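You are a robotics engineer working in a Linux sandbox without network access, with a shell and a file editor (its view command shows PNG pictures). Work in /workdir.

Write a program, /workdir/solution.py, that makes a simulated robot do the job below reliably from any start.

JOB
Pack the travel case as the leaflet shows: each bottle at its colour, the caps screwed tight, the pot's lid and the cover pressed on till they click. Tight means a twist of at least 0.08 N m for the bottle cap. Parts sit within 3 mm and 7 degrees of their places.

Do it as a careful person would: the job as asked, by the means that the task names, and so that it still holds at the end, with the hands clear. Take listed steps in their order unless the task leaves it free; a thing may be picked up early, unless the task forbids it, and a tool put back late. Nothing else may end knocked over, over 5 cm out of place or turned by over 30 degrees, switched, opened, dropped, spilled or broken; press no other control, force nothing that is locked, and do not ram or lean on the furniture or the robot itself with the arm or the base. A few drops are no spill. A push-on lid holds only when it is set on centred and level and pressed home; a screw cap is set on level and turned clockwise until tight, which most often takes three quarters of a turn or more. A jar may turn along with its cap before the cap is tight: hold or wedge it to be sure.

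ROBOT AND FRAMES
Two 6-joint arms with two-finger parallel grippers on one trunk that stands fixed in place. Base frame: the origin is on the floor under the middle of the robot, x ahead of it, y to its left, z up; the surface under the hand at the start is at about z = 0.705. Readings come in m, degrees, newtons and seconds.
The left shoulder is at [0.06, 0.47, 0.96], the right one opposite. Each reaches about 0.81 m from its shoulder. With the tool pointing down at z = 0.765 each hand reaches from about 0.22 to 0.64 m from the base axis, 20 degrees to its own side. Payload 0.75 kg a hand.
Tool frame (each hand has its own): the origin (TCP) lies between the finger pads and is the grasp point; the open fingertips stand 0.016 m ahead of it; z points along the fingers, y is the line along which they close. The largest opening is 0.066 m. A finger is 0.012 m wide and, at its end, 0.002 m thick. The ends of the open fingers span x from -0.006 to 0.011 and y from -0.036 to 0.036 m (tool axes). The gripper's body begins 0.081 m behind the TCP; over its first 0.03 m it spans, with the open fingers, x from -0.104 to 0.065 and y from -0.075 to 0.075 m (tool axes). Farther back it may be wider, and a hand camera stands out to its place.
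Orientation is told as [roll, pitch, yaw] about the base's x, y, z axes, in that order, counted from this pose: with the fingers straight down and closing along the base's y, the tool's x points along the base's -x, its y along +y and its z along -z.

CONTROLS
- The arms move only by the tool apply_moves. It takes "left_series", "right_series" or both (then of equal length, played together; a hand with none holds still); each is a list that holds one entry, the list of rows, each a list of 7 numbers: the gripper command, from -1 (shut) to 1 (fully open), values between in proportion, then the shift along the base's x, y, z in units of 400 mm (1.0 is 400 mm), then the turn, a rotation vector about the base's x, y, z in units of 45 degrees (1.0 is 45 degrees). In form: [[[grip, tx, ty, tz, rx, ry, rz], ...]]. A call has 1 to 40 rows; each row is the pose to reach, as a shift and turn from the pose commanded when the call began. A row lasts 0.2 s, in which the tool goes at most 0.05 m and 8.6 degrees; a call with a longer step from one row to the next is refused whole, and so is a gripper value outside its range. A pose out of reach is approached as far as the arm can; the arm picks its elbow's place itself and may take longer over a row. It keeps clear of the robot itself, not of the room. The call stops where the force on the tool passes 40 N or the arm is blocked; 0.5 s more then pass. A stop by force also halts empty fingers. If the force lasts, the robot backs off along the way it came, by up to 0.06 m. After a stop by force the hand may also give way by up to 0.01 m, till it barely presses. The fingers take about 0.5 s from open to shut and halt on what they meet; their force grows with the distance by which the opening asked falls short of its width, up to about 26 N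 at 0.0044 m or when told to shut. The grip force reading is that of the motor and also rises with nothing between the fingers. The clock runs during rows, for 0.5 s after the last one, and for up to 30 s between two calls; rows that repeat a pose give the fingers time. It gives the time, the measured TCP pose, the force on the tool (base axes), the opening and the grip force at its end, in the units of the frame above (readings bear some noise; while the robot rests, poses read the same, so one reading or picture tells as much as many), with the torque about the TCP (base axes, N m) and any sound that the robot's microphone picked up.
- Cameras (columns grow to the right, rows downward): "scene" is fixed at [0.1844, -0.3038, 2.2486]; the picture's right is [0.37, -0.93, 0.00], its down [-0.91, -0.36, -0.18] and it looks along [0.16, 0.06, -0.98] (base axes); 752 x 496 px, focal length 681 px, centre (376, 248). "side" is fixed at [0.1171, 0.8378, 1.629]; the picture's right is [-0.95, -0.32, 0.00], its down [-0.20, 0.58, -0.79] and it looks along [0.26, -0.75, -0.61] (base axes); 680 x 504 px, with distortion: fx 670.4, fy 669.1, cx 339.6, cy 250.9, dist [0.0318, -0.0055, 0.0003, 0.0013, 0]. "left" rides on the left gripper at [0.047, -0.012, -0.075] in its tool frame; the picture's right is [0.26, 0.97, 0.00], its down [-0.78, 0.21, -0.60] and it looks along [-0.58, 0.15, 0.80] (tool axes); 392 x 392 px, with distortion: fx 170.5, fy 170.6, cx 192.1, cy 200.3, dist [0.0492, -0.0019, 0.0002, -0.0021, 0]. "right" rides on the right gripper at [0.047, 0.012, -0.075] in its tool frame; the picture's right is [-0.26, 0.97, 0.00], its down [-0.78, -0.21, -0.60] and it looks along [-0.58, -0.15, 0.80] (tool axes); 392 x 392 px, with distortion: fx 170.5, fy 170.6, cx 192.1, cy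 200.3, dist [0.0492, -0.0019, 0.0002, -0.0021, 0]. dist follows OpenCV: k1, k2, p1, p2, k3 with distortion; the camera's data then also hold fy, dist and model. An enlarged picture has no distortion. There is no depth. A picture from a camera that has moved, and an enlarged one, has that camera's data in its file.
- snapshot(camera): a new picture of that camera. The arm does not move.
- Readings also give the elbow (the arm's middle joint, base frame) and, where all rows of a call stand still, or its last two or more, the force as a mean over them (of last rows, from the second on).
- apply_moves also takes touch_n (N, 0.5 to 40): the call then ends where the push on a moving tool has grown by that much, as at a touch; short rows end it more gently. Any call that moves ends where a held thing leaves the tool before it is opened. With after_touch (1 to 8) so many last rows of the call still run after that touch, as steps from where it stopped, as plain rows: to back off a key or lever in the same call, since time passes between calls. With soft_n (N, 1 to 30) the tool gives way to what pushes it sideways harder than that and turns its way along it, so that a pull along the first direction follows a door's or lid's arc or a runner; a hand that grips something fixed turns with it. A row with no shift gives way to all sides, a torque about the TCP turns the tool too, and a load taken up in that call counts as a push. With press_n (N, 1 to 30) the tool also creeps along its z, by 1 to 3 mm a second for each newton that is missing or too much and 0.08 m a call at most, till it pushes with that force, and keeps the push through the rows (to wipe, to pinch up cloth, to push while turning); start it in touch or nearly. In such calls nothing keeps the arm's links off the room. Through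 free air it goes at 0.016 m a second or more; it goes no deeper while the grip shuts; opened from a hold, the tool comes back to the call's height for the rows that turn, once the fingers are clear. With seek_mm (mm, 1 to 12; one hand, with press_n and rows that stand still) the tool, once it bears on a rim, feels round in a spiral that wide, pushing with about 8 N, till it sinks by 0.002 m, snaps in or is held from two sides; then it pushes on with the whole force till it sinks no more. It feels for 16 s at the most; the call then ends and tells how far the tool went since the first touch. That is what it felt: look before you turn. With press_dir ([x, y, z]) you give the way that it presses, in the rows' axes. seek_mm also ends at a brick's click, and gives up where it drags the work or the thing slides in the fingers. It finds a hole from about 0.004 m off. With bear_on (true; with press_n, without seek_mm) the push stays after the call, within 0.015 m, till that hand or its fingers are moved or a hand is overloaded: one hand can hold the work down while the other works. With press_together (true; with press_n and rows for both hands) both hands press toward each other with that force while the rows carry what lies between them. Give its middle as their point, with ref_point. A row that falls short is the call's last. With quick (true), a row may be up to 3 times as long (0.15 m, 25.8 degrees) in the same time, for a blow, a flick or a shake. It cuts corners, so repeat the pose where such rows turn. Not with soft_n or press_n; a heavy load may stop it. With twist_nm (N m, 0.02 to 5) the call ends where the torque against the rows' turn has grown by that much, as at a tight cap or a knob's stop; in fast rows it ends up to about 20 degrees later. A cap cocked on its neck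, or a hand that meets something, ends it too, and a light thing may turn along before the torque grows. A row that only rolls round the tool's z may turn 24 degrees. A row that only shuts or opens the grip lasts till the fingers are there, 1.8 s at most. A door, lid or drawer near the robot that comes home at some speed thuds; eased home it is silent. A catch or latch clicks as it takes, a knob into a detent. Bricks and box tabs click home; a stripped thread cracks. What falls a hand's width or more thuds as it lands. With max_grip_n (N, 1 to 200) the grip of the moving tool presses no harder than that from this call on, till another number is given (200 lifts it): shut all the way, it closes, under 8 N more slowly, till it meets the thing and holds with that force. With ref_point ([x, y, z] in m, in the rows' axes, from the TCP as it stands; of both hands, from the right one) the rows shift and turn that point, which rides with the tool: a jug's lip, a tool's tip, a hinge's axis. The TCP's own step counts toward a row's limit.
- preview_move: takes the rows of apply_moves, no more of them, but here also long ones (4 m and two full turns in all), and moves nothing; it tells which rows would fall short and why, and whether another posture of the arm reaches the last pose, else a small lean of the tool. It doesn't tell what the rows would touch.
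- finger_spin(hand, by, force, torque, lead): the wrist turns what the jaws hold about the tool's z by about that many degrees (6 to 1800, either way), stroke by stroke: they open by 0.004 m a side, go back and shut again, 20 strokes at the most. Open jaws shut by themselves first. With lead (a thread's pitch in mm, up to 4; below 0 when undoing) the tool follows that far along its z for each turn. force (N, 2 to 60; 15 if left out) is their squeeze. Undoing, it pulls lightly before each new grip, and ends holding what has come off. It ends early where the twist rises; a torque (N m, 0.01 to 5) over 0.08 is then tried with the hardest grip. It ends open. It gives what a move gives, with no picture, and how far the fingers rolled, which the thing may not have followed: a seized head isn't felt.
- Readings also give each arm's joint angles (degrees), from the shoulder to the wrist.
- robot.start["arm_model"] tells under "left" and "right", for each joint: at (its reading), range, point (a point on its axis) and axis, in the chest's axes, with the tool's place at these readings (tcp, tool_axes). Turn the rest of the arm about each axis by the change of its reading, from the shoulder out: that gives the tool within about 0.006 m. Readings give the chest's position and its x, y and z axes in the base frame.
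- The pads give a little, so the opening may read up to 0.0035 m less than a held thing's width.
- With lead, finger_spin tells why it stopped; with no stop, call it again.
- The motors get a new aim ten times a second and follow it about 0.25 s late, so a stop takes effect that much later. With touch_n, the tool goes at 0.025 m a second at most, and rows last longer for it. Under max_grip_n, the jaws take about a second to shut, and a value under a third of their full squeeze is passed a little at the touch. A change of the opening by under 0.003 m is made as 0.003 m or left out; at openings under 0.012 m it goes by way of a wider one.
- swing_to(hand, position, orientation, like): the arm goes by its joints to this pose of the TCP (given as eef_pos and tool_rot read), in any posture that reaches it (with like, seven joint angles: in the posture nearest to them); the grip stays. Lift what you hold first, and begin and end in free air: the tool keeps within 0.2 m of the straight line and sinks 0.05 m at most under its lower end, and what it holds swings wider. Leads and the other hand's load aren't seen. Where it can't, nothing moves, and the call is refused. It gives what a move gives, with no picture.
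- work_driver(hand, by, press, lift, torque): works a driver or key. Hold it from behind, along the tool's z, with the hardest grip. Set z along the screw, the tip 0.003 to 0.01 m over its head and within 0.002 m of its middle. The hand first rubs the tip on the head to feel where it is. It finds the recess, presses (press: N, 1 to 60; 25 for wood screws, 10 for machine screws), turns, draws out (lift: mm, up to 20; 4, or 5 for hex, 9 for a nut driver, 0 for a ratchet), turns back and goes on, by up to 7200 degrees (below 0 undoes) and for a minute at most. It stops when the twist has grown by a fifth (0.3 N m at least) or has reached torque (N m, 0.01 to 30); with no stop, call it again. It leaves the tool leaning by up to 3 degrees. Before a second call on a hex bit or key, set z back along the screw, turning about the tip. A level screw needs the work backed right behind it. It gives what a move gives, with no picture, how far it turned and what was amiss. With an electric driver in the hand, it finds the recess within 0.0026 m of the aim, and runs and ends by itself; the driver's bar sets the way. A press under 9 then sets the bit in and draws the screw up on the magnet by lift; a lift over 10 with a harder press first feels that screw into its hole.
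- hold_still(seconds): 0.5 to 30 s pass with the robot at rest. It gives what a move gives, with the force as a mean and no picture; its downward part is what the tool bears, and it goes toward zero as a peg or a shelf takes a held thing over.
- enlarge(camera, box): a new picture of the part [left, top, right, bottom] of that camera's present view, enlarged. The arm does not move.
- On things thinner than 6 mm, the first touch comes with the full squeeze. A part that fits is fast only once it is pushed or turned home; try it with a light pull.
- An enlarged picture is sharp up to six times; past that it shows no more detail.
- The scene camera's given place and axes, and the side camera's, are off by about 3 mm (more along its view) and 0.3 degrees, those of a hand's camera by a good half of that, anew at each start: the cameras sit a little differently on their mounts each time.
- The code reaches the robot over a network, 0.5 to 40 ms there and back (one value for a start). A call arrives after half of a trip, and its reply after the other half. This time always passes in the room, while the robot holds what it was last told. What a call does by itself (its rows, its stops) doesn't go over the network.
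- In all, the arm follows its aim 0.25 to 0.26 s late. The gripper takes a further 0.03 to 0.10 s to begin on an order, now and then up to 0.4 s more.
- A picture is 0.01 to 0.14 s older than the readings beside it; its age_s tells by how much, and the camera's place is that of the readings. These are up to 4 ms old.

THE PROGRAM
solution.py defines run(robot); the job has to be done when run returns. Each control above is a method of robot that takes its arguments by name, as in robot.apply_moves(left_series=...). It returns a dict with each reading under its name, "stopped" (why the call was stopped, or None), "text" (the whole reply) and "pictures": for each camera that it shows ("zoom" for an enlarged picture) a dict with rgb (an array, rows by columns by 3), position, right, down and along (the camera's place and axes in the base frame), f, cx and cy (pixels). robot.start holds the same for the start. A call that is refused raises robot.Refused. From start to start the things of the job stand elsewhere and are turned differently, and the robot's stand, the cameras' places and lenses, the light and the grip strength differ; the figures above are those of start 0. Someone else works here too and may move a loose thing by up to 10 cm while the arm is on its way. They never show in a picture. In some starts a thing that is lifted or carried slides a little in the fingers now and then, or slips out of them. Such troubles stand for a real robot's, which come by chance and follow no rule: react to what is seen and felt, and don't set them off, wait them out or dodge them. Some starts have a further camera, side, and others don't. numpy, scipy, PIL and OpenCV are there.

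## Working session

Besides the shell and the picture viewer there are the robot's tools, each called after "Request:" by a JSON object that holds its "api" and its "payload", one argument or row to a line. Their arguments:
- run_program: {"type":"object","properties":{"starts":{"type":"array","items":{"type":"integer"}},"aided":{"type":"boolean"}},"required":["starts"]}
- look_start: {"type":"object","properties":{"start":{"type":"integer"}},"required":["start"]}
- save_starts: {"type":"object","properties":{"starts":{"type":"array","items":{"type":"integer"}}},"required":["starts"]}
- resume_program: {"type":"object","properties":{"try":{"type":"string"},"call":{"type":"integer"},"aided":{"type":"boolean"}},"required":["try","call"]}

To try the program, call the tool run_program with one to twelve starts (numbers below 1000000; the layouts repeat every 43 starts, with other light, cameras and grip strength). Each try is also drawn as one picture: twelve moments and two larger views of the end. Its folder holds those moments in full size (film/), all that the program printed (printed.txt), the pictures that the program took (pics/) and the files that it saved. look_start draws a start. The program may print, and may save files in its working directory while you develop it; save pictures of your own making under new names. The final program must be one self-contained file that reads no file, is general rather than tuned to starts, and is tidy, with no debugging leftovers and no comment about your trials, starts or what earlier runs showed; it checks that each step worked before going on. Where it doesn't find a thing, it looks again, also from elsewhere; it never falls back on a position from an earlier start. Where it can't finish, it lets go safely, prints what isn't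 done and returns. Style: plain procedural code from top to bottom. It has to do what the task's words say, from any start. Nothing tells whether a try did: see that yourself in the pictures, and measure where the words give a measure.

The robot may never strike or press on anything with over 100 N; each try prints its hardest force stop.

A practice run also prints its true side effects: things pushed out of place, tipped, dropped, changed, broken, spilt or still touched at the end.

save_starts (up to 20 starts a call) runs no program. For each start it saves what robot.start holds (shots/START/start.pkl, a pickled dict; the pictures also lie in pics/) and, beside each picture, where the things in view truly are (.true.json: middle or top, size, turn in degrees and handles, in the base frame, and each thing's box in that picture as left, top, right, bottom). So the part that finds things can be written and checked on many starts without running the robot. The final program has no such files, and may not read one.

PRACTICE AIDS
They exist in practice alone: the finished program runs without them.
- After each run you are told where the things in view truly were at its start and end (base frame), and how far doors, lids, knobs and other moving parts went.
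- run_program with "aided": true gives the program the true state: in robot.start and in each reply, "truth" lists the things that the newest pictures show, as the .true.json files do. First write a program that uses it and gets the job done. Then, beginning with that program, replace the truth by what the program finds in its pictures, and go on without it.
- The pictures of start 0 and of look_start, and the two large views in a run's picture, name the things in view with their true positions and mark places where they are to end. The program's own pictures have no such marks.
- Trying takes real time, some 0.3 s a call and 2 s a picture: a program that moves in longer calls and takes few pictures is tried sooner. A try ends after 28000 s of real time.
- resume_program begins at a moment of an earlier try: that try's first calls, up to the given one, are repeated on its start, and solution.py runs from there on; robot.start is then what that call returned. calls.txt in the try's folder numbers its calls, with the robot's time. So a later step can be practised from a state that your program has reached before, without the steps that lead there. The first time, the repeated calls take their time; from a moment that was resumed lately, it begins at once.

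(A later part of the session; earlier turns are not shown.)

```bash
cd /workdir && wc -l src/* && cat build.sh && cat src/a_arm.py
```

```text
  207 src/a_arm.py
  161 src/b_shapes.py
  219 src/c_vision.py
  150 src/e_route.py
   87 src/f_calib.py
  229 src/g_find.py
  221 src/h_plan.py
  306 src/i_handle.py
  109 src/w_main.py
   52 src/x_dev.py
    9 src/x_exp.py
   15 src/x_mosaic.py
 1765 total
#!/bin/bash
# usage: build.sh [extra parts]  -> solution.py
cd /workdir; cat $(ls src/[a-w]_*.py) $(for f in "$@"; do echo src/$f.py; done) > solution.py; python3 -m py_compile solution.py
cat $(ls src/[a-w]_*.py) > core.py
"""Packs the travel case: bottles, caps, pot, lid, soap and cover, in the leaflet's order."""
from types import SimpleNamespace as Record

import cv2
import numpy as np
from scipy.spatial import ConvexHull
from scipy.spatial.transform import Rotation

# ---------------------------------------------------------------- arm model

UP = np.array([0.0, 0.0, 1.0])
DOWN = np.diag([-1.0, 1.0, -1.0])
FLANGE = np.array([[0, 0, 1.0], [0, 1, 0], [-1, 0, 0]])
UPPER, UPPER_BEND = np.hypot(0.05955, 0.3), np.arctan2(0.05955, 0.3)
FORE, HAND = 0.3, 0.1997
LOW = np.radians([-170, -100, 24, -173, 10, -173])
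HIGH = np.radians([170, 69.5, 170, 173, 122, 173])
SLACK = np.radians([0.11, 1.1, 0.33, 0.03, 0.1, 0.14])    # how far friction lets a joint trail
STIFFNESS = np.array([43.0, 265, 227, 11, 37, 11])          # N m per radian
FULL_OPEN = 0.066
PINCH = np.array([0.0, 0.0, 0.011])    # where the fingers hold a thing, in the tool's frame

world = Record(robot=None, reading=None, heard="", arms={}, things={})


class Trouble(Exception):
    """A step did not work out."""


def turn(vector):
    return Rotation.from_rotvec(vector).as_matrix()


def about(axis, angle):
    c, s = np.cos(angle), np.sin(angle)
    i, j = (axis + 1) % 3, (axis + 2) % 3
    R = np.eye(3)
    R[i, i], R[i, j], R[j, i], R[j, j] = c, -s, s, c
    return R


def turn_between(R0, R1):
    return Rotation.from_matrix(R1 @ R0.T).as_rotvec()


def norm(vector):
    return np.linalg.norm(vector, axis=-1)


def chain(arm, q):
    """Tool position, tool axes, Jacobian and joint places of the ideal arm."""
    A = about(2, q[0])
    B = A @ about(1, q[1] + q[2] - np.pi / 2)
    C = B @ about(0, q[3])
    D = C @ about(1, q[4])
    R = D @ about(0, q[5]) @ FLANGE
    elbow = arm.shoulder + A @ about(1, q[1] + UPPER_BEND)[:, 2] * UPPER
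    wrist = elbow + FORE * B[:, 0]
    p = wrist + HAND * R[:, 2]
    axes = np.array([UP, A[:, 1], A[:, 1], B[:, 0], C[:, 1], D[:, 0]])
    places = np.array([arm.shoulder, arm.shoulder, elbow, wrist, wrist, wrist])
    return p, R, np.hstack([np.cross(axes, p - places), axes]).T, places


def tool(arm, q=None):
    """The true pose of the tool at these joint readings (default: the present ones)."""
    p, R = chain(arm, (arm.q if q is None else q) + arm.error[:6])[:2]
    return p + arm.error[6:], R


def solve(arm, p, R):
    """The joint readings that give these true tool poses; nan where one is out of reach."""
    x, y, z = np.moveaxis(p - arm.error[6:] - HAND * R[..., 2] - arm.shoulder, -1, 0)
    bend = np.arccos(np.clip((x * x + y * y + z * z - UPPER ** 2 - FORE ** 2) / (2 * UPPER * FORE), -1, 1))
    lean = np.arctan2(np.hypot(x, y), z) - np.arctan2(FORE * np.sin(bend), UPPER + FORE * np.cos(bend))
    waist = np.arctan2(y, x)
    c, s = np.cos(waist)[..., None], np.sin(waist)[..., None]
    outward, sideways = c * R[..., 0, :] + s * R[..., 1, :], c * R[..., 1, :] - s * R[..., 0, :]
    c, s = np.cos(lean + bend)[..., None], np.sin(lean + bend)[..., None]
    along, below = s * outward + c * R[..., 2, :], c * outward - s * R[..., 2, :]
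    q = np.stack([waist, lean - UPPER_BEND, bend + UPPER_BEND, np.arctan2(sideways[..., 2], below[..., 2]),
                  np.arccos(np.clip(along[..., 2], -1, 1)), np.arctan2(along[..., 1], -along[..., 0])], -1)
    q -= arm.error[:6]
    return np.where(((q > LOW) & (q < HIGH)).all(-1, keepdims=True), q, np.nan)


def joints(arm, p, R):
    q = solve(arm, p, R)
    return None if np.isnan(q[0]) else q


def line(arm, start, end, gap=0.01):
    """Joint readings along the straight way between two tool poses, or None."""
    spin = turn_between(start[1], end[1])
    count = int(max(norm(end[0] - start[0]) / gap, norm(spin) / 0.1)) + 1
    way = [joints(arm, start[0] + (end[0] - start[0]) * s, turn(spin * s) @ start[1])
           for s in np.arange(count + 1) / count]
    if any(q is None for q in way) or abs(np.diff(way, axis=0)).max() > 0.6:
        return None
    return way[1:]


# ---------------------------------------------------------------- moving

def take_reading(reading):
    """Keeps a reply; the coarse joint angles are sharpened with the finer tool position."""
    world.reading = reading
    world.heard += str(reading.get("heard") or "")
    for arm in world.arms.values():
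        q = np.radians(np.delete(reading[arm.name + "_joint angles"], 2)) * arm.signs
        p, _, J, _ = chain(arm, q)
        J = J[:3]
        arm.q = q + J.T @ np.linalg.solve(J @ J.T + 0.004 * np.eye(3), reading[arm.name + "_eef_pos"] - p)
        arm.width = reading[arm.name + "_width"]
    return reading


def command_for(arm, q):
    """The joint command under which the arm rests at q: it makes up for sag, friction and push."""
    sag = np.radians([0, -0.8, 0.2, 0, -0.4, 0] + np.sin(q[1] + UPPER_BEND) * np.array([0, -0.85, -0.95, 0, 0.6, 0]))
    return q + sag + SLACK * arm.slack + arm.trim + arm.push


def play(arm, commands, pace=0.04, rest=0, **options):
    """Sends joint commands as rows. False if the robot stopped them."""
    poses = [chain(arm, arm.command)[:2]]
    for q0, q1 in zip([arm.command] + commands, commands):
        p, R = chain(arm, q1)[:2]
        spin = max(norm(turn_between(poses[-1][1], R)), abs(q1 - q0).max())
        count = int(1.15 * max(norm(p - poses[-1][0]) / pace, spin / 0.15)) + 1
        poses += [chain(arm, q0 + (q1 - q0) * (i + 1) / count)[:2] for i in range(count)]
    poses += poses[-1:] * rest
    arm.command = commands[-1]
    grip = 2 * arm.opening / FULL_OPEN - 1
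    for first in range(0, len(poses) - 1, 40):
        p0, R0 = poses[first]
        rows = [[grip, *((p - p0) / 0.4), *(np.degrees(turn_between(R0, R)) / 45)]
                for p, R in poses[first + 1:first + 41]]
        series = {arm.name + "_series": [np.array(rows).tolist()]}
        if take_reading(world.robot.apply_moves(**series, **options))["stopped"]:
            lose_track(arm)
            return False
    return True


def lose_track(arm):
    """After the robot has changed the command by itself, takes it to be where the arm rests."""
    arm.slack, arm.trim, arm.push = np.zeros((3, 6))
    arm.goal, arm.command, arm.tracked = arm.q, command_for(arm, arm.q), False


def regain_track(arm):
    """In free air, sets the command to a known pose close by."""
    if not arm.tracked:
        p, R = chain(arm, arm.command)[:2]
        take_reading(world.robot.swing_to(
            hand=arm.name, position=p.tolist(), like=list(world.reading[arm.name + "_joint angles"]),
            orientation=Rotation.from_matrix(R @ DOWN).as_euler("xyz", degrees=True).tolist()))
        arm.trim, arm.tracked = np.zeros(6), True


def follow(arm, way, **options):
    """Leads the joints through a list of readings, taking up each joint's slack as it turns round."""
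    commands = []
    for q in way:
        before = arm.slack
        arm.slack = np.where(abs(q - arm.goal) > 5e-4, np.sign(q - arm.goal), before)
        if not commands and arm.slack[1] != before[1]:
            commands.append(command_for(arm, arm.goal))
        arm.goal = q
        commands.append(command_for(arm, q))
    return play(arm, commands, **options)


def miss(arm):
    """By how much the tool misses its goal: shift and turn."""
    (p, R), (p1, R1) = tool(arm), tool(arm, arm.goal)
    return np.r_[p1 - p, turn_between(R, R1)]


def settle(arm, across=0.0006, height=0.0015, tilt=0.012, tries=10):
    """Corrects the arm, by the wrist where that will do, till its fingertips or what they hold are at the goal."""
    point = arm.hold[0] if arm.held else PINCH
    weight = 1 / np.array([across, across, height, tilt, tilt, tilt])
    for _ in range(tries):
        error, (_, R, J, _) = miss(arm), chain(arm, arm.q)
        error[:3] += np.cross(error[3:], R @ point)
        J[:3] += np.cross(J[3:].T, R @ point).T
        if norm(error[:2]) < across and abs(error[2]) < height and norm(error[3:]) < tilt:
            return
        J, error = J * weight[:, None], error * weight
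        step = np.linalg.solve(J.T @ J + np.diag([150.0, 300, 100, 50, 50, 50]) ** 2, J.T @ error)
        wanted = abs(step) > np.radians([0.05, 0.08, 0.12, 0.1, 0.1, 0.2])
        arm.slack = np.where(wanted, np.sign(step), arm.slack)
        arm.trim = arm.trim + 0.85 * step
        play(arm, [command_for(arm, arm.goal)])


def set_opening(arm, opening, **options):
    arm.opening = float(np.clip(opening, 0, FULL_OPEN))
    play(arm, [arm.command], rest=3, **options)


def set_push(arm, force, seconds=1.0):
    """Loads the soft joints so that a tool in touch pushes with this force and keeps its tilt."""
    arm.push = chain(arm, arm.q)[2][:3].T @ force / STIFFNESS
    return play(arm, list(np.linspace(arm.command, command_for(arm, arm.goal), int(seconds / 0.2) + 1)[1:]))
```

```bash
cd /workdir && cat src/b_shapes.py src/e_route.py
```

```text
# ---------------------------------------------------------------- shapes
# A thing is a pose (origin: middle of its foot) and a few convex pieces.

TABLE_Z, BOARD_Z, CASE_TOP = 0.705, 0.711, 0.030


def ring(radius, z, count=32):
    angle = np.arange(count) * 2 * np.pi / count
    return np.c_[radius * np.cos(angle), radius * np.sin(angle), np.full(count, z)]


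def plate(x0, x1, y0, y1, z):
    return np.array([[x0, y0, z], [x1, y0, z], [x1, y1, z], [x0, y1, z]])


def piece(*sections):
    corners = np.unique(np.vstack(sections), axis=0)
    hull = ConvexHull(corners)
    return Record(corners=corners, faces=corners[hull.simplices], planes=np.unique(hull.equations.round(7), axis=0))


def skin(pieces, gap):
    """Points about `gap` apart on the surface of the pieces."""
    points = []
    for face in np.vstack([part.faces for part in pieces]):
        n = int(norm(face - np.roll(face, 1, 0)).max() / gap * 1.5) + 1
        points += [np.array([i, j, n - i - j]) @ face / n for i in range(n + 1) for j in range(n + 1 - i)]
    corners = np.vstack([part.corners for part in pieces])
    points = np.vstack([corners, points])
    keep = np.unique((points / gap).round(), axis=0, return_index=True)[1]
    return points[np.union1d(keep, np.arange(len(corners)))]


def block(half_x, half_y, z0, z1, bevel=0.0):
    return piece(*(plate(x - half_x, half_x - x, y - half_y, half_y - y, height)
                   for x, y, z in bevel * (1 - np.eye(3)) for height in (z0 + z, z1 - z)))


def drum(*profile):
    return piece(*(ring(radius, z) for radius, z in profile))


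SHEET = np.array([[x, y, z] for x in (-0.21, 0.21) for y, z in ((-0.0965, 0), (0.0565, 0.265))])
SHAPES = {
    "board": [block(0.26, 0.16, -0.006, 0)],
    "case": [block(0.104, 0.028, 0, 0.018, 0.0006), block(0.1005, 0.0242, 0.014, CASE_TOP, 0.0006)],
    "bottle": [drum((0.015, 0), (0.016, 0.001), (0.016, 0.0607), (0.0122, 0.066)),
               drum((0.0084, 0.066), (0.0084, 0.0755), (0.0076, 0.078))],
    "cap": [drum((0.0126, 0), (0.0126, 0.017), (0.0116, 0.018))],
    "pot": [drum((0.017, 0), (0.019, 0.002), (0.019, 0.028)), drum((0.016, 0.028), (0.016, 0.034), (0.0146, 0.036))],
    "lid": [drum((0.019, 0), (0.019, 0.0123), (0.0183, 0.013))],
    "soap": [block(0.011, 0.018, 0, 0.056, 0.0013)],
    "cover": [piece(plate(-0.104, 0.104, -0.028, 0.028, 0), block(0.104, 0.028, 0, 0.0823, 0.002).corners),
              block(0.025, 0.007, 0.082, 0.096, 0.002)],
    "leaflet": [piece(SHEET, plate(-0.21, 0.21, -0.0965, 0.0965, 0))],
    "deck": [block(0.17, 0.62, -0.07, 0)],
}
PLACES = {"pink": -0.079, "yellow": -0.041, "green": -0.003, "orange": 0.039, "purple": 0.080}

# The finger on the +y side with its inner face at y = 0: blade and mount.
FINGER = [piece(plate(-0.0018, 0.008, 0, 0.0019, 0.016), plate(-0.023, 0.0206, 0.0057, 0.0277, -0.045)),
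          piece(plate(-0.023, 0.021, 0.005, 0.028, -0.043), plate(-0.026, 0.03, 0.002, 0.04, -0.056),
                plate(-0.026, 0.03, 0.002, 0.04, -0.081))]
# The gripper's rail, the bracket on either side of it and the wrist.
PALM = [piece(*(plate(-0.03, 0.035, -0.075, 0.075, z) for z in (-0.081, -0.108))),
        piece(*(plate(0.03, 0.066, -0.035, 0.035, z) for z in (-0.072, -0.112))),
        piece(plate(-0.062, -0.06, -0.024, 0.024, -0.112), plate(-0.106, -0.102, -0.024, 0.024, -0.094),
              plate(-0.12, -0.03, -0.027, 0.027, -0.14)),
        block(0.032, 0.036, -0.23, -0.108)]
FINGER_SKIN, PALM_SKIN = np.vstack([skin(FINGER[:1], 0.006), skin(FINGER[1:], 0.015)]), skin(PALM, 0.018)
SKINS = {kind: skin(SHAPES[kind], 0.012) for kind in SHAPES if kind not in ("board", "leaflet", "deck")}


def new_thing(kind, colour, p, R):
    return Record(kind=kind, colour=colour, p=np.array(p, float), R=R, pieces=SHAPES[kind], packed=False)


def moved(thing, p, R):
    return Record(**{**vars(thing), "p": p, "R": R})


def fingers(p, R, width):
    """The two fingers of a tool at this pose, as things."""
    return [Record(kind="finger", colour="dark", p=p + side * R[:, 1] * width / 2, R=R * [1, side, 1], pieces=FINGER)
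            for side in (1, -1)]


def placed(thing, points):
    return points @ thing.R.T + thing.p


def corners_of(thing, margin=0.0):
    corners = np.vstack([part.corners for part in thing.pieces])
    low, high = corners.min(0) - margin, corners.max(0) + margin
    return placed(thing, np.vstack([plate(low[0], high[0], low[1], high[1], z) for z in (low[2], high[2])]))


def middle(thing):
    return corners_of(thing).mean(0)


def distance(thing, points):
    """How far the points lie outside the thing (below zero: inside)."""
    local = (points - thing.p) @ thing.R
    return np.min([(local @ part.planes[:, :3].T + part.planes[:, 3]).max(-1) for part in thing.pieces], axis=0)


def hides(thing, eye, points, margin):
    """Which points the thing, grown by the margin, hides from the eye."""
    start, rays = (eye - thing.p) @ thing.R, (points - eye) @ thing.R
    hidden = np.zeros(len(points), bool)
    for part in thing.pieces:
        rate = rays @ part.planes[:, :3].T
        crossing = (margin - part.planes[:, 3] - part.planes[:, :3] @ start) / (rate + 1e-12)
        enter = np.where(rate < 0, crossing, 0).max(1)
        hidden |= (enter < np.where(rate >= 0, crossing, 9).min(1)) & (enter < 1)
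    return hidden



# ---------------------------------------------------------------- the map

KIT = {"case": ("case", "blue"), "cover": ("cover", "clear"), "pink bottle": ("bottle", "pink"),
       "yellow bottle": ("bottle", "yellow"), "green bottle": ("bottle", "green"), "soap": ("soap", "purple"),
       "lid": ("lid", "orange"), "pot": ("pot", "white"),
       "pink cap": ("cap", "white"), "yellow cap": ("cap", "white"), "green cap": ("cap", "white")}
# Over the board: the foot of a packed thing, where it first meets its place, and where it waits above it.
SEAT = {"bottle": 0.006, "cap": 0.072, "pot": 0.018, "lid": 0.046, "soap": 0.010, "cover": 0.018}
MOUTH = {"bottle": CASE_TOP, "cap": 0.084, "pot": CASE_TOP, "lid": 0.054, "soap": CASE_TOP, "cover": CASE_TOP}
HOVER = {"bottle": 0.055, "cap": 0.129, "pot": 0.055, "lid": 0.105, "soap": 0.055, "cover": 0.102}


def seat(name, case=None):
    """The thing of this name as it sits in the packed case."""
    case, (kind, colour) = case or world.things["case"], KIT[name]
    x = {"pot": PLACES["orange"], "cover": 0}.get(kind, PLACES.get(name.split()[0], PLACES.get(colour)))
    return new_thing(kind, colour, placed(case, np.array([x, 0, SEAT[kind]])), case.R)


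def packed(name):
    return Record(**{**vars(seat(name)), "packed": True})


def contents(thing):
    """What is packed in the thing, if it is the case."""
    return [seat(name, thing) for name, other in world.things.items() if other.packed and thing.kind == "case"]


def others_than(*things):
    """The map without these things and their contents."""
    case = any(thing and thing.kind == "case" for thing in things)
    return [t for t in world.things.values() if all(t is not thing for thing in things) and not (case and t.packed)]


def enter(name, thing):
    """Puts a thing on the map; what is packed goes along with the case."""
    world.things[name] = thing
    for other, content in list(world.things.items()) if name == "case" else ():
        if content.packed:
            world.things[other] = packed(other)

# ---------------------------------------------------------------- keeping clear

LEVERS = np.array([0.75, 0.75, 0.5, 0.25, 0.25, 0.12])    # m of the hand's way for a radian of each joint


def hand_points(arm, q, width):
    """Points on the surface of the hand and along the underside of the forearm."""
    p, R = tool(arm, q)
    blade = FINGER_SKIN + [0, width / 2, 0]
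    places = chain(arm, q)[3]
    forearm = np.linspace(places[2], places[3], 10) - 0.04 * UP
    return np.vstack([np.vstack([blade, blade * [1, -1, 1], PALM_SKIN]) @ R.T + p, forearm])


def clearance(points, obstacles, floor=True):
    """The least room round the points, up to 0.04 m. The table and the board may be neared a little more."""
    room = min(0.04, points[:, 2].min() - TABLE_Z + 0.004) if floor else 0.04
    for thing in obstacles:
        if thing.kind == "board" and not floor:
            continue
        corners = corners_of(thing, 0.04)
        near = points[((points > corners.min(0)) & (points < corners.max(0))).all(1)]
        if len(near):
            room = min(room, distance(thing, near).min() + {"board": 0.004, "leaflet": -0.006}.get(thing.kind, 0))
    return room


def held_pose(arm, q=None):
    p, R = tool(arm, q)
    return moved(arm.held, p + R @ arm.hold[0], R @ arm.hold[1])


def room_at(arm, q):
    """The room round the hand, as it is now, and round what it holds."""
    points = hand_points(arm, q, arm.width)
    if arm.held:
        points = np.vstack([points, placed(held_pose(arm, q), SKINS[arm.held.kind])])
    return clearance(points, others_than(arm.held))


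def joint_steps(q0, q1):
    return list(np.linspace(q0, q1, int(abs(q1 - q0).max() / 0.12) + 2)[1:])


def is_free(arm, q0, q1, needed):
    """Whether there is this much room all along the straight way in the joints."""
    length, done = norm((q1 - q0) * LEVERS) + 1e-9, 0
    while done < length:
        room = room_at(arm, q0 + (q1 - q0) * done / length)
        if room < needed:
            return False
        done += max(0.7 * room, 0.006)
    return room_at(arm, q1) >= needed


def way_up(arm, q, height):
    """A free way from these joint readings up to a height, or None. Where it must, the hand also draws in or back."""
    p, R = tool(arm, q)
    if height <= p[2] + 1e-6:
        return [q]
    needed = min(0.006, room_at(arm, q) - 0.001)
    inward = (arm.shoulder - p) * [1, 1, 0] / norm((arm.shoulder - p)[:2])
    for aside in (0, 0.02 * inward, 0.05 * inward, -0.04 * R[:, 2], 0.1 * inward, -0.08 * R[:, 2], [0.05, 0, 0]):
        way = line(arm, (p, R), (p + (height - p[2]) * UP + aside, R), 0.02)
        if way and all(room_at(arm, step) > needed for step in way):
            return [q] + way
    return None


def joined(stops):
    return [q for pair in zip(stops, stops[1:]) for q in joint_steps(*pair)]


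def plain_way(arm, start, goal):
    """A way up, across and down, as low as there is room; or None."""
    top = max(tool(arm, start)[0][2], tool(arm, goal)[0][2])
    for needed in (0.02, 0.01):
        for height in [0, top] + [z for z in (0.82, 0.85, 0.88, 0.92, 0.97, 1.04, 1.12) if z > top]:
            up, down = (way_up(arm, q, height) or way_up(arm, q, min(height, 0.85)) for q in (start, goal))
            if not (up and down):
                continue
            first, last = up[-1], down[-1]
            for stops in ([first, last], [first, np.r_[last[:3], first[3:]], last], [first, np.r_[first[:3], last[3:]], last]):
                if all(is_free(arm, *pair, needed) for pair in zip(stops, stops[1:])):
                    return up[1:] + joined(stops) + down[-2::-1]
    return None


def winding_way(arm, start, goal):
    """A way found by growing a tree of free steps from either end till they meet; or None."""
    needed = min(0.012, room_at(arm, start) - 0.001, room_at(arm, goal) - 0.001)
    low, high = np.maximum(np.minimum(start, goal) - 0.7, LOW), np.minimum(np.maximum(start, goal) + 0.7, HIGH)
    trees, dice = ([[start]], [[goal]]), np.random.default_rng(world.setbacks)

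    def grow(tree, target):
        branch = min(tree, key=lambda branch: norm((branch[-1] - target) * LEVERS))
        for q in joint_steps(branch[-1], target):
            if not is_free(arm, branch[-1], q, needed):
                break
            branch = branch + [q]
            tree.append(branch)
        return branch

    for k in range(300 if needed > 0 else 0):
        one = grow(trees[k % 2], dice.uniform(low, high))
        other = grow(trees[1 - k % 2], one[-1])
        if norm(one[-1] - other[-1]) < 1e-6:
            way, stops = (one + other[::-1])[::-1 if k % 2 else 1], [start]
            while way:
                i = max(i for i, q in enumerate(way) if i < 2 or is_free(arm, stops[-1], q, needed))
                stops, way = stops + [way[i]], way[i + 1:]
            return joined(stops)
    return None


def travel(arm, goal):
    """Moves through free air to these joint readings."""
    if goal is None:
        raise Trouble(f"out of reach of the {arm.name} arm")
    regain_track(arm)
    way = plain_way(arm, arm.goal, goal) or winding_way(arm, arm.goal, goal)
    if not way:
        raise Trouble(f"no free way for the {arm.name} arm")
    way = [q for last, q in zip([arm.goal] + way, way) if abs(q - last).max() > 1e-6] or [goal]
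    if abs(goal - arm.goal)[:3].max() > 0.2:
        arm.trim = np.zeros(6)
    if not follow(arm, way):
        raise Trouble(f"the {arm.name} arm was stopped on its way")


def glide(arm, p, R, pace=0.012, **options):
    """Moves the tool straight to a pose."""
    way = line(arm, tool(arm, arm.goal), (p, R), pace * 0.8)
    if way is None:
        raise Trouble(f"out of reach of the {arm.name} arm")
    return follow(arm, way, **options)


def rise(arm, height, pace=0.012):
    p, R = tool(arm, arm.goal)
    return glide(arm, p + height * UP, R, pace)


def park(arm):
    """Draws the arm back to where it hides nothing from the fixed cameras."""
    R = about(2, 0.4 * arm.side)
    goal = joints(arm, arm.shoulder + R @ [0.25, 0, 0.19], R @ DOWN)
    if abs(goal - arm.goal).max() > 0.1:
        travel(arm, goal)
```

```bash
cd /workdir && cat src/c_vision.py src/f_calib.py
```

```text
# ---------------------------------------------------------------- seeing

# Hue angle, its tolerance and the least saturation, in the plane of log(R/G) and log(B/G).
HUES = {"blue": (125, 30, 0.30), "pink": (20, 26, 0.25), "purple": (66, 23, 0.22),
        "yellow": (-82, 17, 0.55), "orange": (-50, 18, 0.5), "green": (-148, 31, 0.35)}


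def view_from(picture, arm=None):
    """A picture without distortion and its camera; a hand's camera is put where the calibration has it."""
    image, f = picture["rgb"].astype(np.float32), picture["f"]
    centre = np.array([picture["cx"], picture["cy"]]) - 0.5
    if "dist" in picture:
        lens = np.array([[f, 0, centre[0]], [0, picture["fy"], centre[1]], [0, 0, 1]])
        f *= 1 + max(0, picture["dist"][0]) * (norm(centre) / f) ** 2 * 0.8
        plain = np.array([[f, 0, centre[0]], [0, f, centre[1]], [0, 0, 1]])
        maps = cv2.initUndistortRectifyMap(lens, np.array(picture["dist"]), None, plain, image.shape[1::-1], cv2.CV_32FC1)
        image = np.clip(cv2.remap(image, *maps, cv2.INTER_CUBIC, borderMode=cv2.BORDER_REPLICATE), 0, 255)
    axes = Rotation.from_matrix(np.array([picture[k] for k in ("right", "down", "along")]).T).as_matrix()
    view = Record(image=image, f=f, centre=centre, p=np.array(picture["position"], float), R=axes, fingers=[],
                  lens=(picture["f"], picture.get("dist", [0])[0]))
    if arm:
        mount_camera(view, arm)
    else:
        view.p += world.scene_shift
    return view


def mount_camera(view, arm):
    p, R = tool(arm)
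    view.p, view.R, view.fingers = p + R @ arm.mount[0], R @ arm.mount[1], fingers(p, R, arm.width)


def project(view, points):
    local = (points - view.p) @ view.R
    return view.centre + view.f * local[..., :2] / np.maximum(local[..., 2:], 1e-3)


def sample(image, pixels):
    flat = pixels.astype(np.float32).reshape(-1, pixels.shape[-2], 2)
    found = cv2.remap(image, flat[..., 0], flat[..., 1], cv2.INTER_LINEAR)
    return found.reshape(pixels.shape[:-1] + image.shape[2:])


def in_sight(view, points, blockers, margin=0.002):
    pixels, size = project(view, points), np.array(view.image.shape[1::-1])
    seen = ((points - view.p) @ view.R[:, 2] > 0.02) & (pixels > 3).all(1) & (pixels < size - 4).all(1)
    for thing in blockers:
        if seen.any():
            seen[seen] = ~hides(thing, view.p, points[seen], margin)
    return seen


def ramp(value, low, high):
    return np.clip((value - low) / (high - low), 0, 1)


def likeness(rgb, colour):
    """How well pixels fit a colour, from 0 to 1."""
    logs = np.log(rgb + 4)
    red, blue = logs[..., 0] - logs[..., 1], logs[..., 2] - logs[..., 1]
    strength = np.hypot(red, blue)
    if colour not in HUES:
        return ramp(strength, 0.42, 0.3)
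    hue, tolerance, least = HUES[colour]
    off = (np.degrees(np.arctan2(blue, red)) - hue + 180) % 360 - 180
    return np.exp(-(off / tolerance) ** 4) * ramp(strength, 0.65 * least, 1.25 * least)


def edge_likeness(inner, outer, colour):
    """How well the colours on both sides of an edge fit the outline of a thing."""
    if colour in HUES:
        return np.clip(likeness(inner, colour) - 0.8 * likeness(outer, colour), 0, 1)
    brighter = np.log((inner.sum(-1) + 12) / (outer.sum(-1) + 12))
    if colour == "white":
        return likeness(inner, colour) * (0.6 + 0.4 * ramp(brighter, 0.02, 0.4))
    if colour == "dark":
        return likeness(inner, colour) * ramp(-brighter, 0.02, 0.4)
    return np.ones(brighter.shape)


def contour(view, corners):
    """Points along the outline of the corners' hull, and the outward normals in the picture."""
    pixels = project(view, corners)
    order = cv2.convexHull(pixels.astype(np.float32), returnPoints=False)[:, 0]
    order = np.r_[order, order[0]]
    steps = np.diff(pixels[order], axis=0)
    run = np.r_[0, np.cumsum(norm(steps))]
    along = np.linspace(0, run[-1], int(np.clip(run[-1] / 4, 24, 240)), endpoint=False)
    i = np.searchsorted(run, along, "right") - 1
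    share = ((along - run[i]) / norm(steps)[i])[:, None]
    return corners[order[i]] * (1 - share) + corners[order[i + 1]] * share, steps[i, ::-1] * [1, -1] / norm(steps)[i, None]


def outlines(thing, close=False):
    """The hulls whose outlines show in a picture, each with its colour. Seen close, a cap's rounded edge is none."""
    hulls = [(part.corners, thing.colour) for part in thing.pieces]
    if thing.kind == "case":
        hulls = [(np.vstack([corners for corners, _ in hulls]), "blue")]
        for colour in ("pink", "yellow", "green"):
            for y in (-0.0214, 0.0214):
                x = PLACES[colour]
                hulls.append((plate(x - 0.014, x + 0.014, y - 0.00225, y + 0.00225, CASE_TOP), colour))
    elif thing.kind == "cap" and not close:
        hulls.append((ring(0.012, 0.0177), "white"))
    elif thing.kind == "cover":
        hulls[1] = (hulls[1][0], "blue")
    elif thing.kind == "leaflet":
        hulls = [(SHEET, "white")]
    elif thing.kind == "finger":
        hulls = hulls[:1]
    return [(placed(thing, corners), colour) for corners, colour in hulls]


def find_edges(view, points, normals, colour, reach):
    """For each outline point, how many pixels outward the best edge lies (nan where there is none)."""
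    steps = np.arange(-reach - 3, reach + 3.01, 0.5)
    across = project(view, points)[:, None] + steps[:, None] * normals[:, None]
    rgb = sum(sample(view.image, across + k * normals[:, None, ::-1] * [1, -1]) for k in (-1, 0, 1)) / 3
    count = len(steps) - 12
    inner, outer = (sum(rgb[:, k:k + count] for k in ks) / 4 for ks in (range(4), range(9, 13)))
    contrast = norm(rgb[:, 8:-4] - rgb[:, 4:-8]) / (norm(inner + outer) / 2 + 20)
    score = contrast / (contrast + 0.1) * edge_likeness(inner, outer, colour) * np.exp(-0.5 * (steps[6:-6] / reach) ** 2)
    before, here, after = contrast[:, :-2], contrast[:, 1:-1], contrast[:, 2:]
    score = score[:, 1:-1] * ((here >= before) & (here >= after) & (here > 0.04))
    best = np.arange(len(points)), score.argmax(1)
    fine = 0.25 * (before - after)[best] / ((before - 2 * here + after)[best] - 1e-9)
    return np.where(score[best] > 0.08, steps[7:-7][best[1]] + fine, np.nan)


def measure(view, thing, blockers, reach):
    """The visible outline points, their pixel offsets and how these change as a point moves."""
    found = [np.zeros((0, 7))]
    for corners, colour in outlines(thing, view.f / norm(thing.p - view.p) > 3200):
        points, normals = contour(view, corners)
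        seen = in_sight(view, points, blockers)
        if thing.kind == "finger":
            seen &= (points - thing.p) @ thing.R[:, 2] > -0.025
        elif thing.kind in ("bottle", "pot"):
            seen &= ~hides(thing, view.p, 2 * points - view.p, -0.0003)
        if seen.any():
            points, normals = points[seen], normals[seen]
            local = (points - view.p) @ view.R
            slope = np.c_[normals, -(normals * local[:, :2]).sum(1) / local[:, 2]] * view.f / local[:, 2:]
            found.append(np.c_[points, slope @ view.R.T, find_edges(view, points, normals, colour, reach)])
    found = np.vstack(found)
    return found[:, :3], found[:, 3:6], found[:, 6]


def shifted(thing, twist, pivot):
    R = turn(twist[3:])
    return moved(thing, pivot + twist[:3] + R @ (thing.p - pivot), R @ thing.R)


def align(views, things, pivot, spread, reaches, others=(), start=(0, 0, 0, 0, 0, 0)):
    """The shift and turn about the pivot that lays the things' outlines on the edges in the views.

    Also gives its information matrix, and how many outline points fit of how many in sight.
    """
    twist, prior = np.array(start, float), np.linalg.inv(spread)
    for reach in reaches:
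        trial = [shifted(thing, twist, pivot) for thing in things]
        rows, offsets = [], []
        for view in views:
            for thing in trial:
                blockers = [t for t in [*trial, *others, *view.fingers]
                            if t is not thing and t.kind != "board" and thing.kind != "finger"]
                points, slope, offset = measure(view, thing, blockers, reach)
                rows.append(np.c_[slope, np.cross(points - pivot - twist[:3], slope)])
                offsets.append(offset)
        rows, offsets = np.vstack(rows), np.hstack(offsets)
        in_view, rows, offsets = len(offsets), rows[~np.isnan(offsets)], offsets[~np.isnan(offsets)]
        step, error = np.zeros(6), np.maximum(0.25, 0.0002 * norm(rows[:, :3]))
        for scale in np.array([4, 2, 1, 1, 1]) * max(reach / 3, 0.8):
            weight = 1 / (1 + ((offsets - rows @ step) / scale) ** 2) ** 2 / error ** 2 / max(1, len(offsets) / 10)
            information = rows.T @ (rows * weight[:, None]) + prior
            step = np.linalg.solve(information, rows.T @ (weight * offsets) - prior @ twist)
        twist = twist + step
    fitting = (abs(offsets - rows @ step) < np.maximum(1.2, 2 * error)).sum()
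    return Record(twist=twist, information=information, fitting=fitting, in_view=in_view)


def spread_of(shift, spin, axes=np.eye(3)):
    """A covariance from standard deviations (m, degrees) along the given axes."""
    frame = np.kron(np.eye(2), axes)
    return frame @ np.diag(np.r_[np.broadcast_to(shift, 3), np.radians(np.broadcast_to(spin, 3))] ** 2) @ frame.T


def snapshot(camera):
    reply = world.robot.snapshot(camera=camera)
    return view_from(reply["pictures"][camera], world.arms.get(camera))


def close_up(camera, points):
    """An enlarged view that holds the points, or None where the camera is not turned to them."""
    view, arm = world.cameras[camera], world.arms.get(camera)
    if arm:
        mount_camera(view, arm)
    rays = (project(view, points) - view.centre) / view.f
    rays *= 1 + view.lens[1] * np.minimum(norm(rays), 2)[:, None] ** 2
    size = np.array(view.image.shape[1::-1])
    pixels = np.clip(view.centre + view.lens[0] * rays, 0, size)
    if np.ptp(pixels, axis=0).min() < 2:
        return None
    least = max(1 / 6, 0.0002 * view.f / norm(points.mean(0) - view.p))
    span = size * np.clip((np.ptp(pixels, axis=0) / size).max(), least, 1)
    corner = np.clip((pixels.min(0) + pixels.max(0) - span) / 2, 0, size - span)
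    box = [int(round(value)) for value in (*corner, *(corner + span))]
    reply = world.robot.enlarge(camera=camera, box=box)
    return view_from(reply["pictures"]["zoom"], arm)


def refit(view, thing, spread, doubt, others, pivot=None):
    """Fits a thing to a view, searching `doubt` metres round its outline. Gives the thing and the share that fits."""
    pivot = middle(thing) if pivot is None else pivot
    reach = int(np.clip(doubt * view.f / norm(pivot - view.p), 3, 40))
    reaches = [r for r in (reach, reach // 2, reach // 4) if r > 4] + [4, 3, 3]
    fit = align([view], [thing, *contents(thing)], pivot, spread, reaches, others)
    return shifted(thing, fit.twist, pivot), fit.fitting / max(fit.in_view, 30)

# ---------------------------------------------------------------- calibrating the arms
# arm.error holds six joint offsets and the shift of the arm against the map.

ERROR_SPREAD = np.diag(np.r_[np.radians([1, 1, 1, 2.5, 2.5, 2.5]), 0.01, 0.01, 0.001] ** 2)


def calibrate_mount(arm, views):
    """Finds where the camera sits on the hand from the outlines of the fingers."""
    views = [moved(view, *arm.mount) for view in views]
    fit = align(views, fingers(np.zeros(3), np.eye(3), arm.width), np.zeros(3), spread_of(0.002, 0.01), (8, 5, 3, 2))
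    if fit.fitting > 0.5 * fit.in_view:
        arm.mount = arm.mount[0] - fit.twist[:3], arm.mount[1]


def rough_turn(view, things, pivot):
    """The turn of the map about the pivot that best matches its colours and the board's rim to the view."""
    angles = np.radians(np.arange(-7.5, 7.6, 1.5))
    turns = np.stack(np.meshgrid(angles, angles, angles), -1).reshape(-1, 3)
    matrices = turn(turns).transpose(0, 2, 1)
    score = np.zeros(len(turns))
    for thing in things:
        points, _ = contour(view, placed(thing, thing.pieces[0].corners))
        if thing.kind == "board":
            corners = placed(thing, plate(-0.26, 0.26, -0.16, 0.16, 0))
            points = np.linspace(corners, np.roll(corners, 1, 0), 20).reshape(-1, 3)
            points = points[in_sight(view, points, view.fingers, 0.008)]
            light = cv2.GaussianBlur(np.log(view.image.sum(2) + 12), (0, 0), 1.5)
            if len(points):
                inner, outer = (sample(light, project(view, (thing.p + k * (points - thing.p) - pivot) @ matrices + pivot))
                                for k in (0.96, 1.04))
                score += np.clip(2 * (outer - inner), 0, 1).sum(1)
        elif thing.colour in HUES:
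            points = (0.7 * points + 0.3 * points.mean(0))[::3]
            points = points[in_sight(view, points, view.fingers, 0.008)]
            chart = cv2.GaussianBlur(likeness(view.image, thing.colour), (0, 0), 2.5)
            if len(points):
                score += sample(chart, project(view, (points - pivot) @ matrices + pivot)).sum(1)
    return turns[score.argmax()]


def calibrate_joints(arm, view, things):
    """Improves the joint offsets by one view of the mapped things (a Kalman step)."""
    mount_camera(view, arm)
    p, _, J, _ = chain(arm, arm.q + arm.error[:6])
    p, effect = p + arm.error[6:], -np.c_[J, np.eye(6, 3)]
    spread = effect @ arm.spread @ effect.T + spread_of(0.0007, 0.25)
    rough = np.zeros(6)
    if np.trace(spread[3:, 3:]) > np.radians(2) ** 2:
        rough[3:] = rough_turn(view, things, view.p)
        rough[:3] = np.cross(rough[3:], p - view.p)
    fit = align([view], things, p, spread, (8, 5, 3, 2), start=rough)
    if fit.fitting < max(60, 0.4 * fit.in_view):
        return False
    gain = arm.spread @ effect.T @ np.linalg.inv(spread)
    arm.error += gain @ fit.twist
    arm.spread = arm.spread - gain @ (spread - np.linalg.inv(fit.information)) @ gain.T
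    return True


def look_down(arm, place, yaw, lean=0.0, height=0.95):
    """Takes the hand over a place, or as near to it as it reaches, its camera facing along the yaw."""
    out = (place - arm.shoulder) * [1, 1, 0]
    p = (arm.shoulder + out * min(1, 0.54 / norm(out))) * [1, 1, 0] + height * UP
    q = joints(arm, p, about(2, yaw) @ about(1, lean) @ DOWN)
    if q is None or room_at(arm, q) < 0.03:
        return False
    travel(arm, q)
    return True


def calibrate(arm):
    """Looks at the board from several sides until the hand's true pose is known."""
    board, views, good = world.things["board"], [], 0
    things = [thing for thing in world.things.values() if thing.kind not in ("cover", "leaflet", "deck")]
    for x, y, yaw, lean in ((-0.1, 0.12, 0, 0), (-0.06, 0, 70, 0), (0, 0.16, -80, 10), (0.08, 0.08, -160, 0),
                            (-0.12, 0.02, -30, -12), (0, 0.1, 30, 0), (-0.05, 0.1, -110, 0), (0, 0, 0, 10)):
        if not look_down(arm, board.p + [x, y * arm.side, 0], np.radians(yaw) * arm.side, np.radians(lean), 0.95):
            continue
        views.append(snapshot(arm.name))
        calibrate_mount(arm, views)
        good += calibrate_joints(arm, views[-1], things)
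        if good == 5:
            break
    if good < 3:
        raise Trouble(f"the {arm.name} arm could not be calibrated")
```

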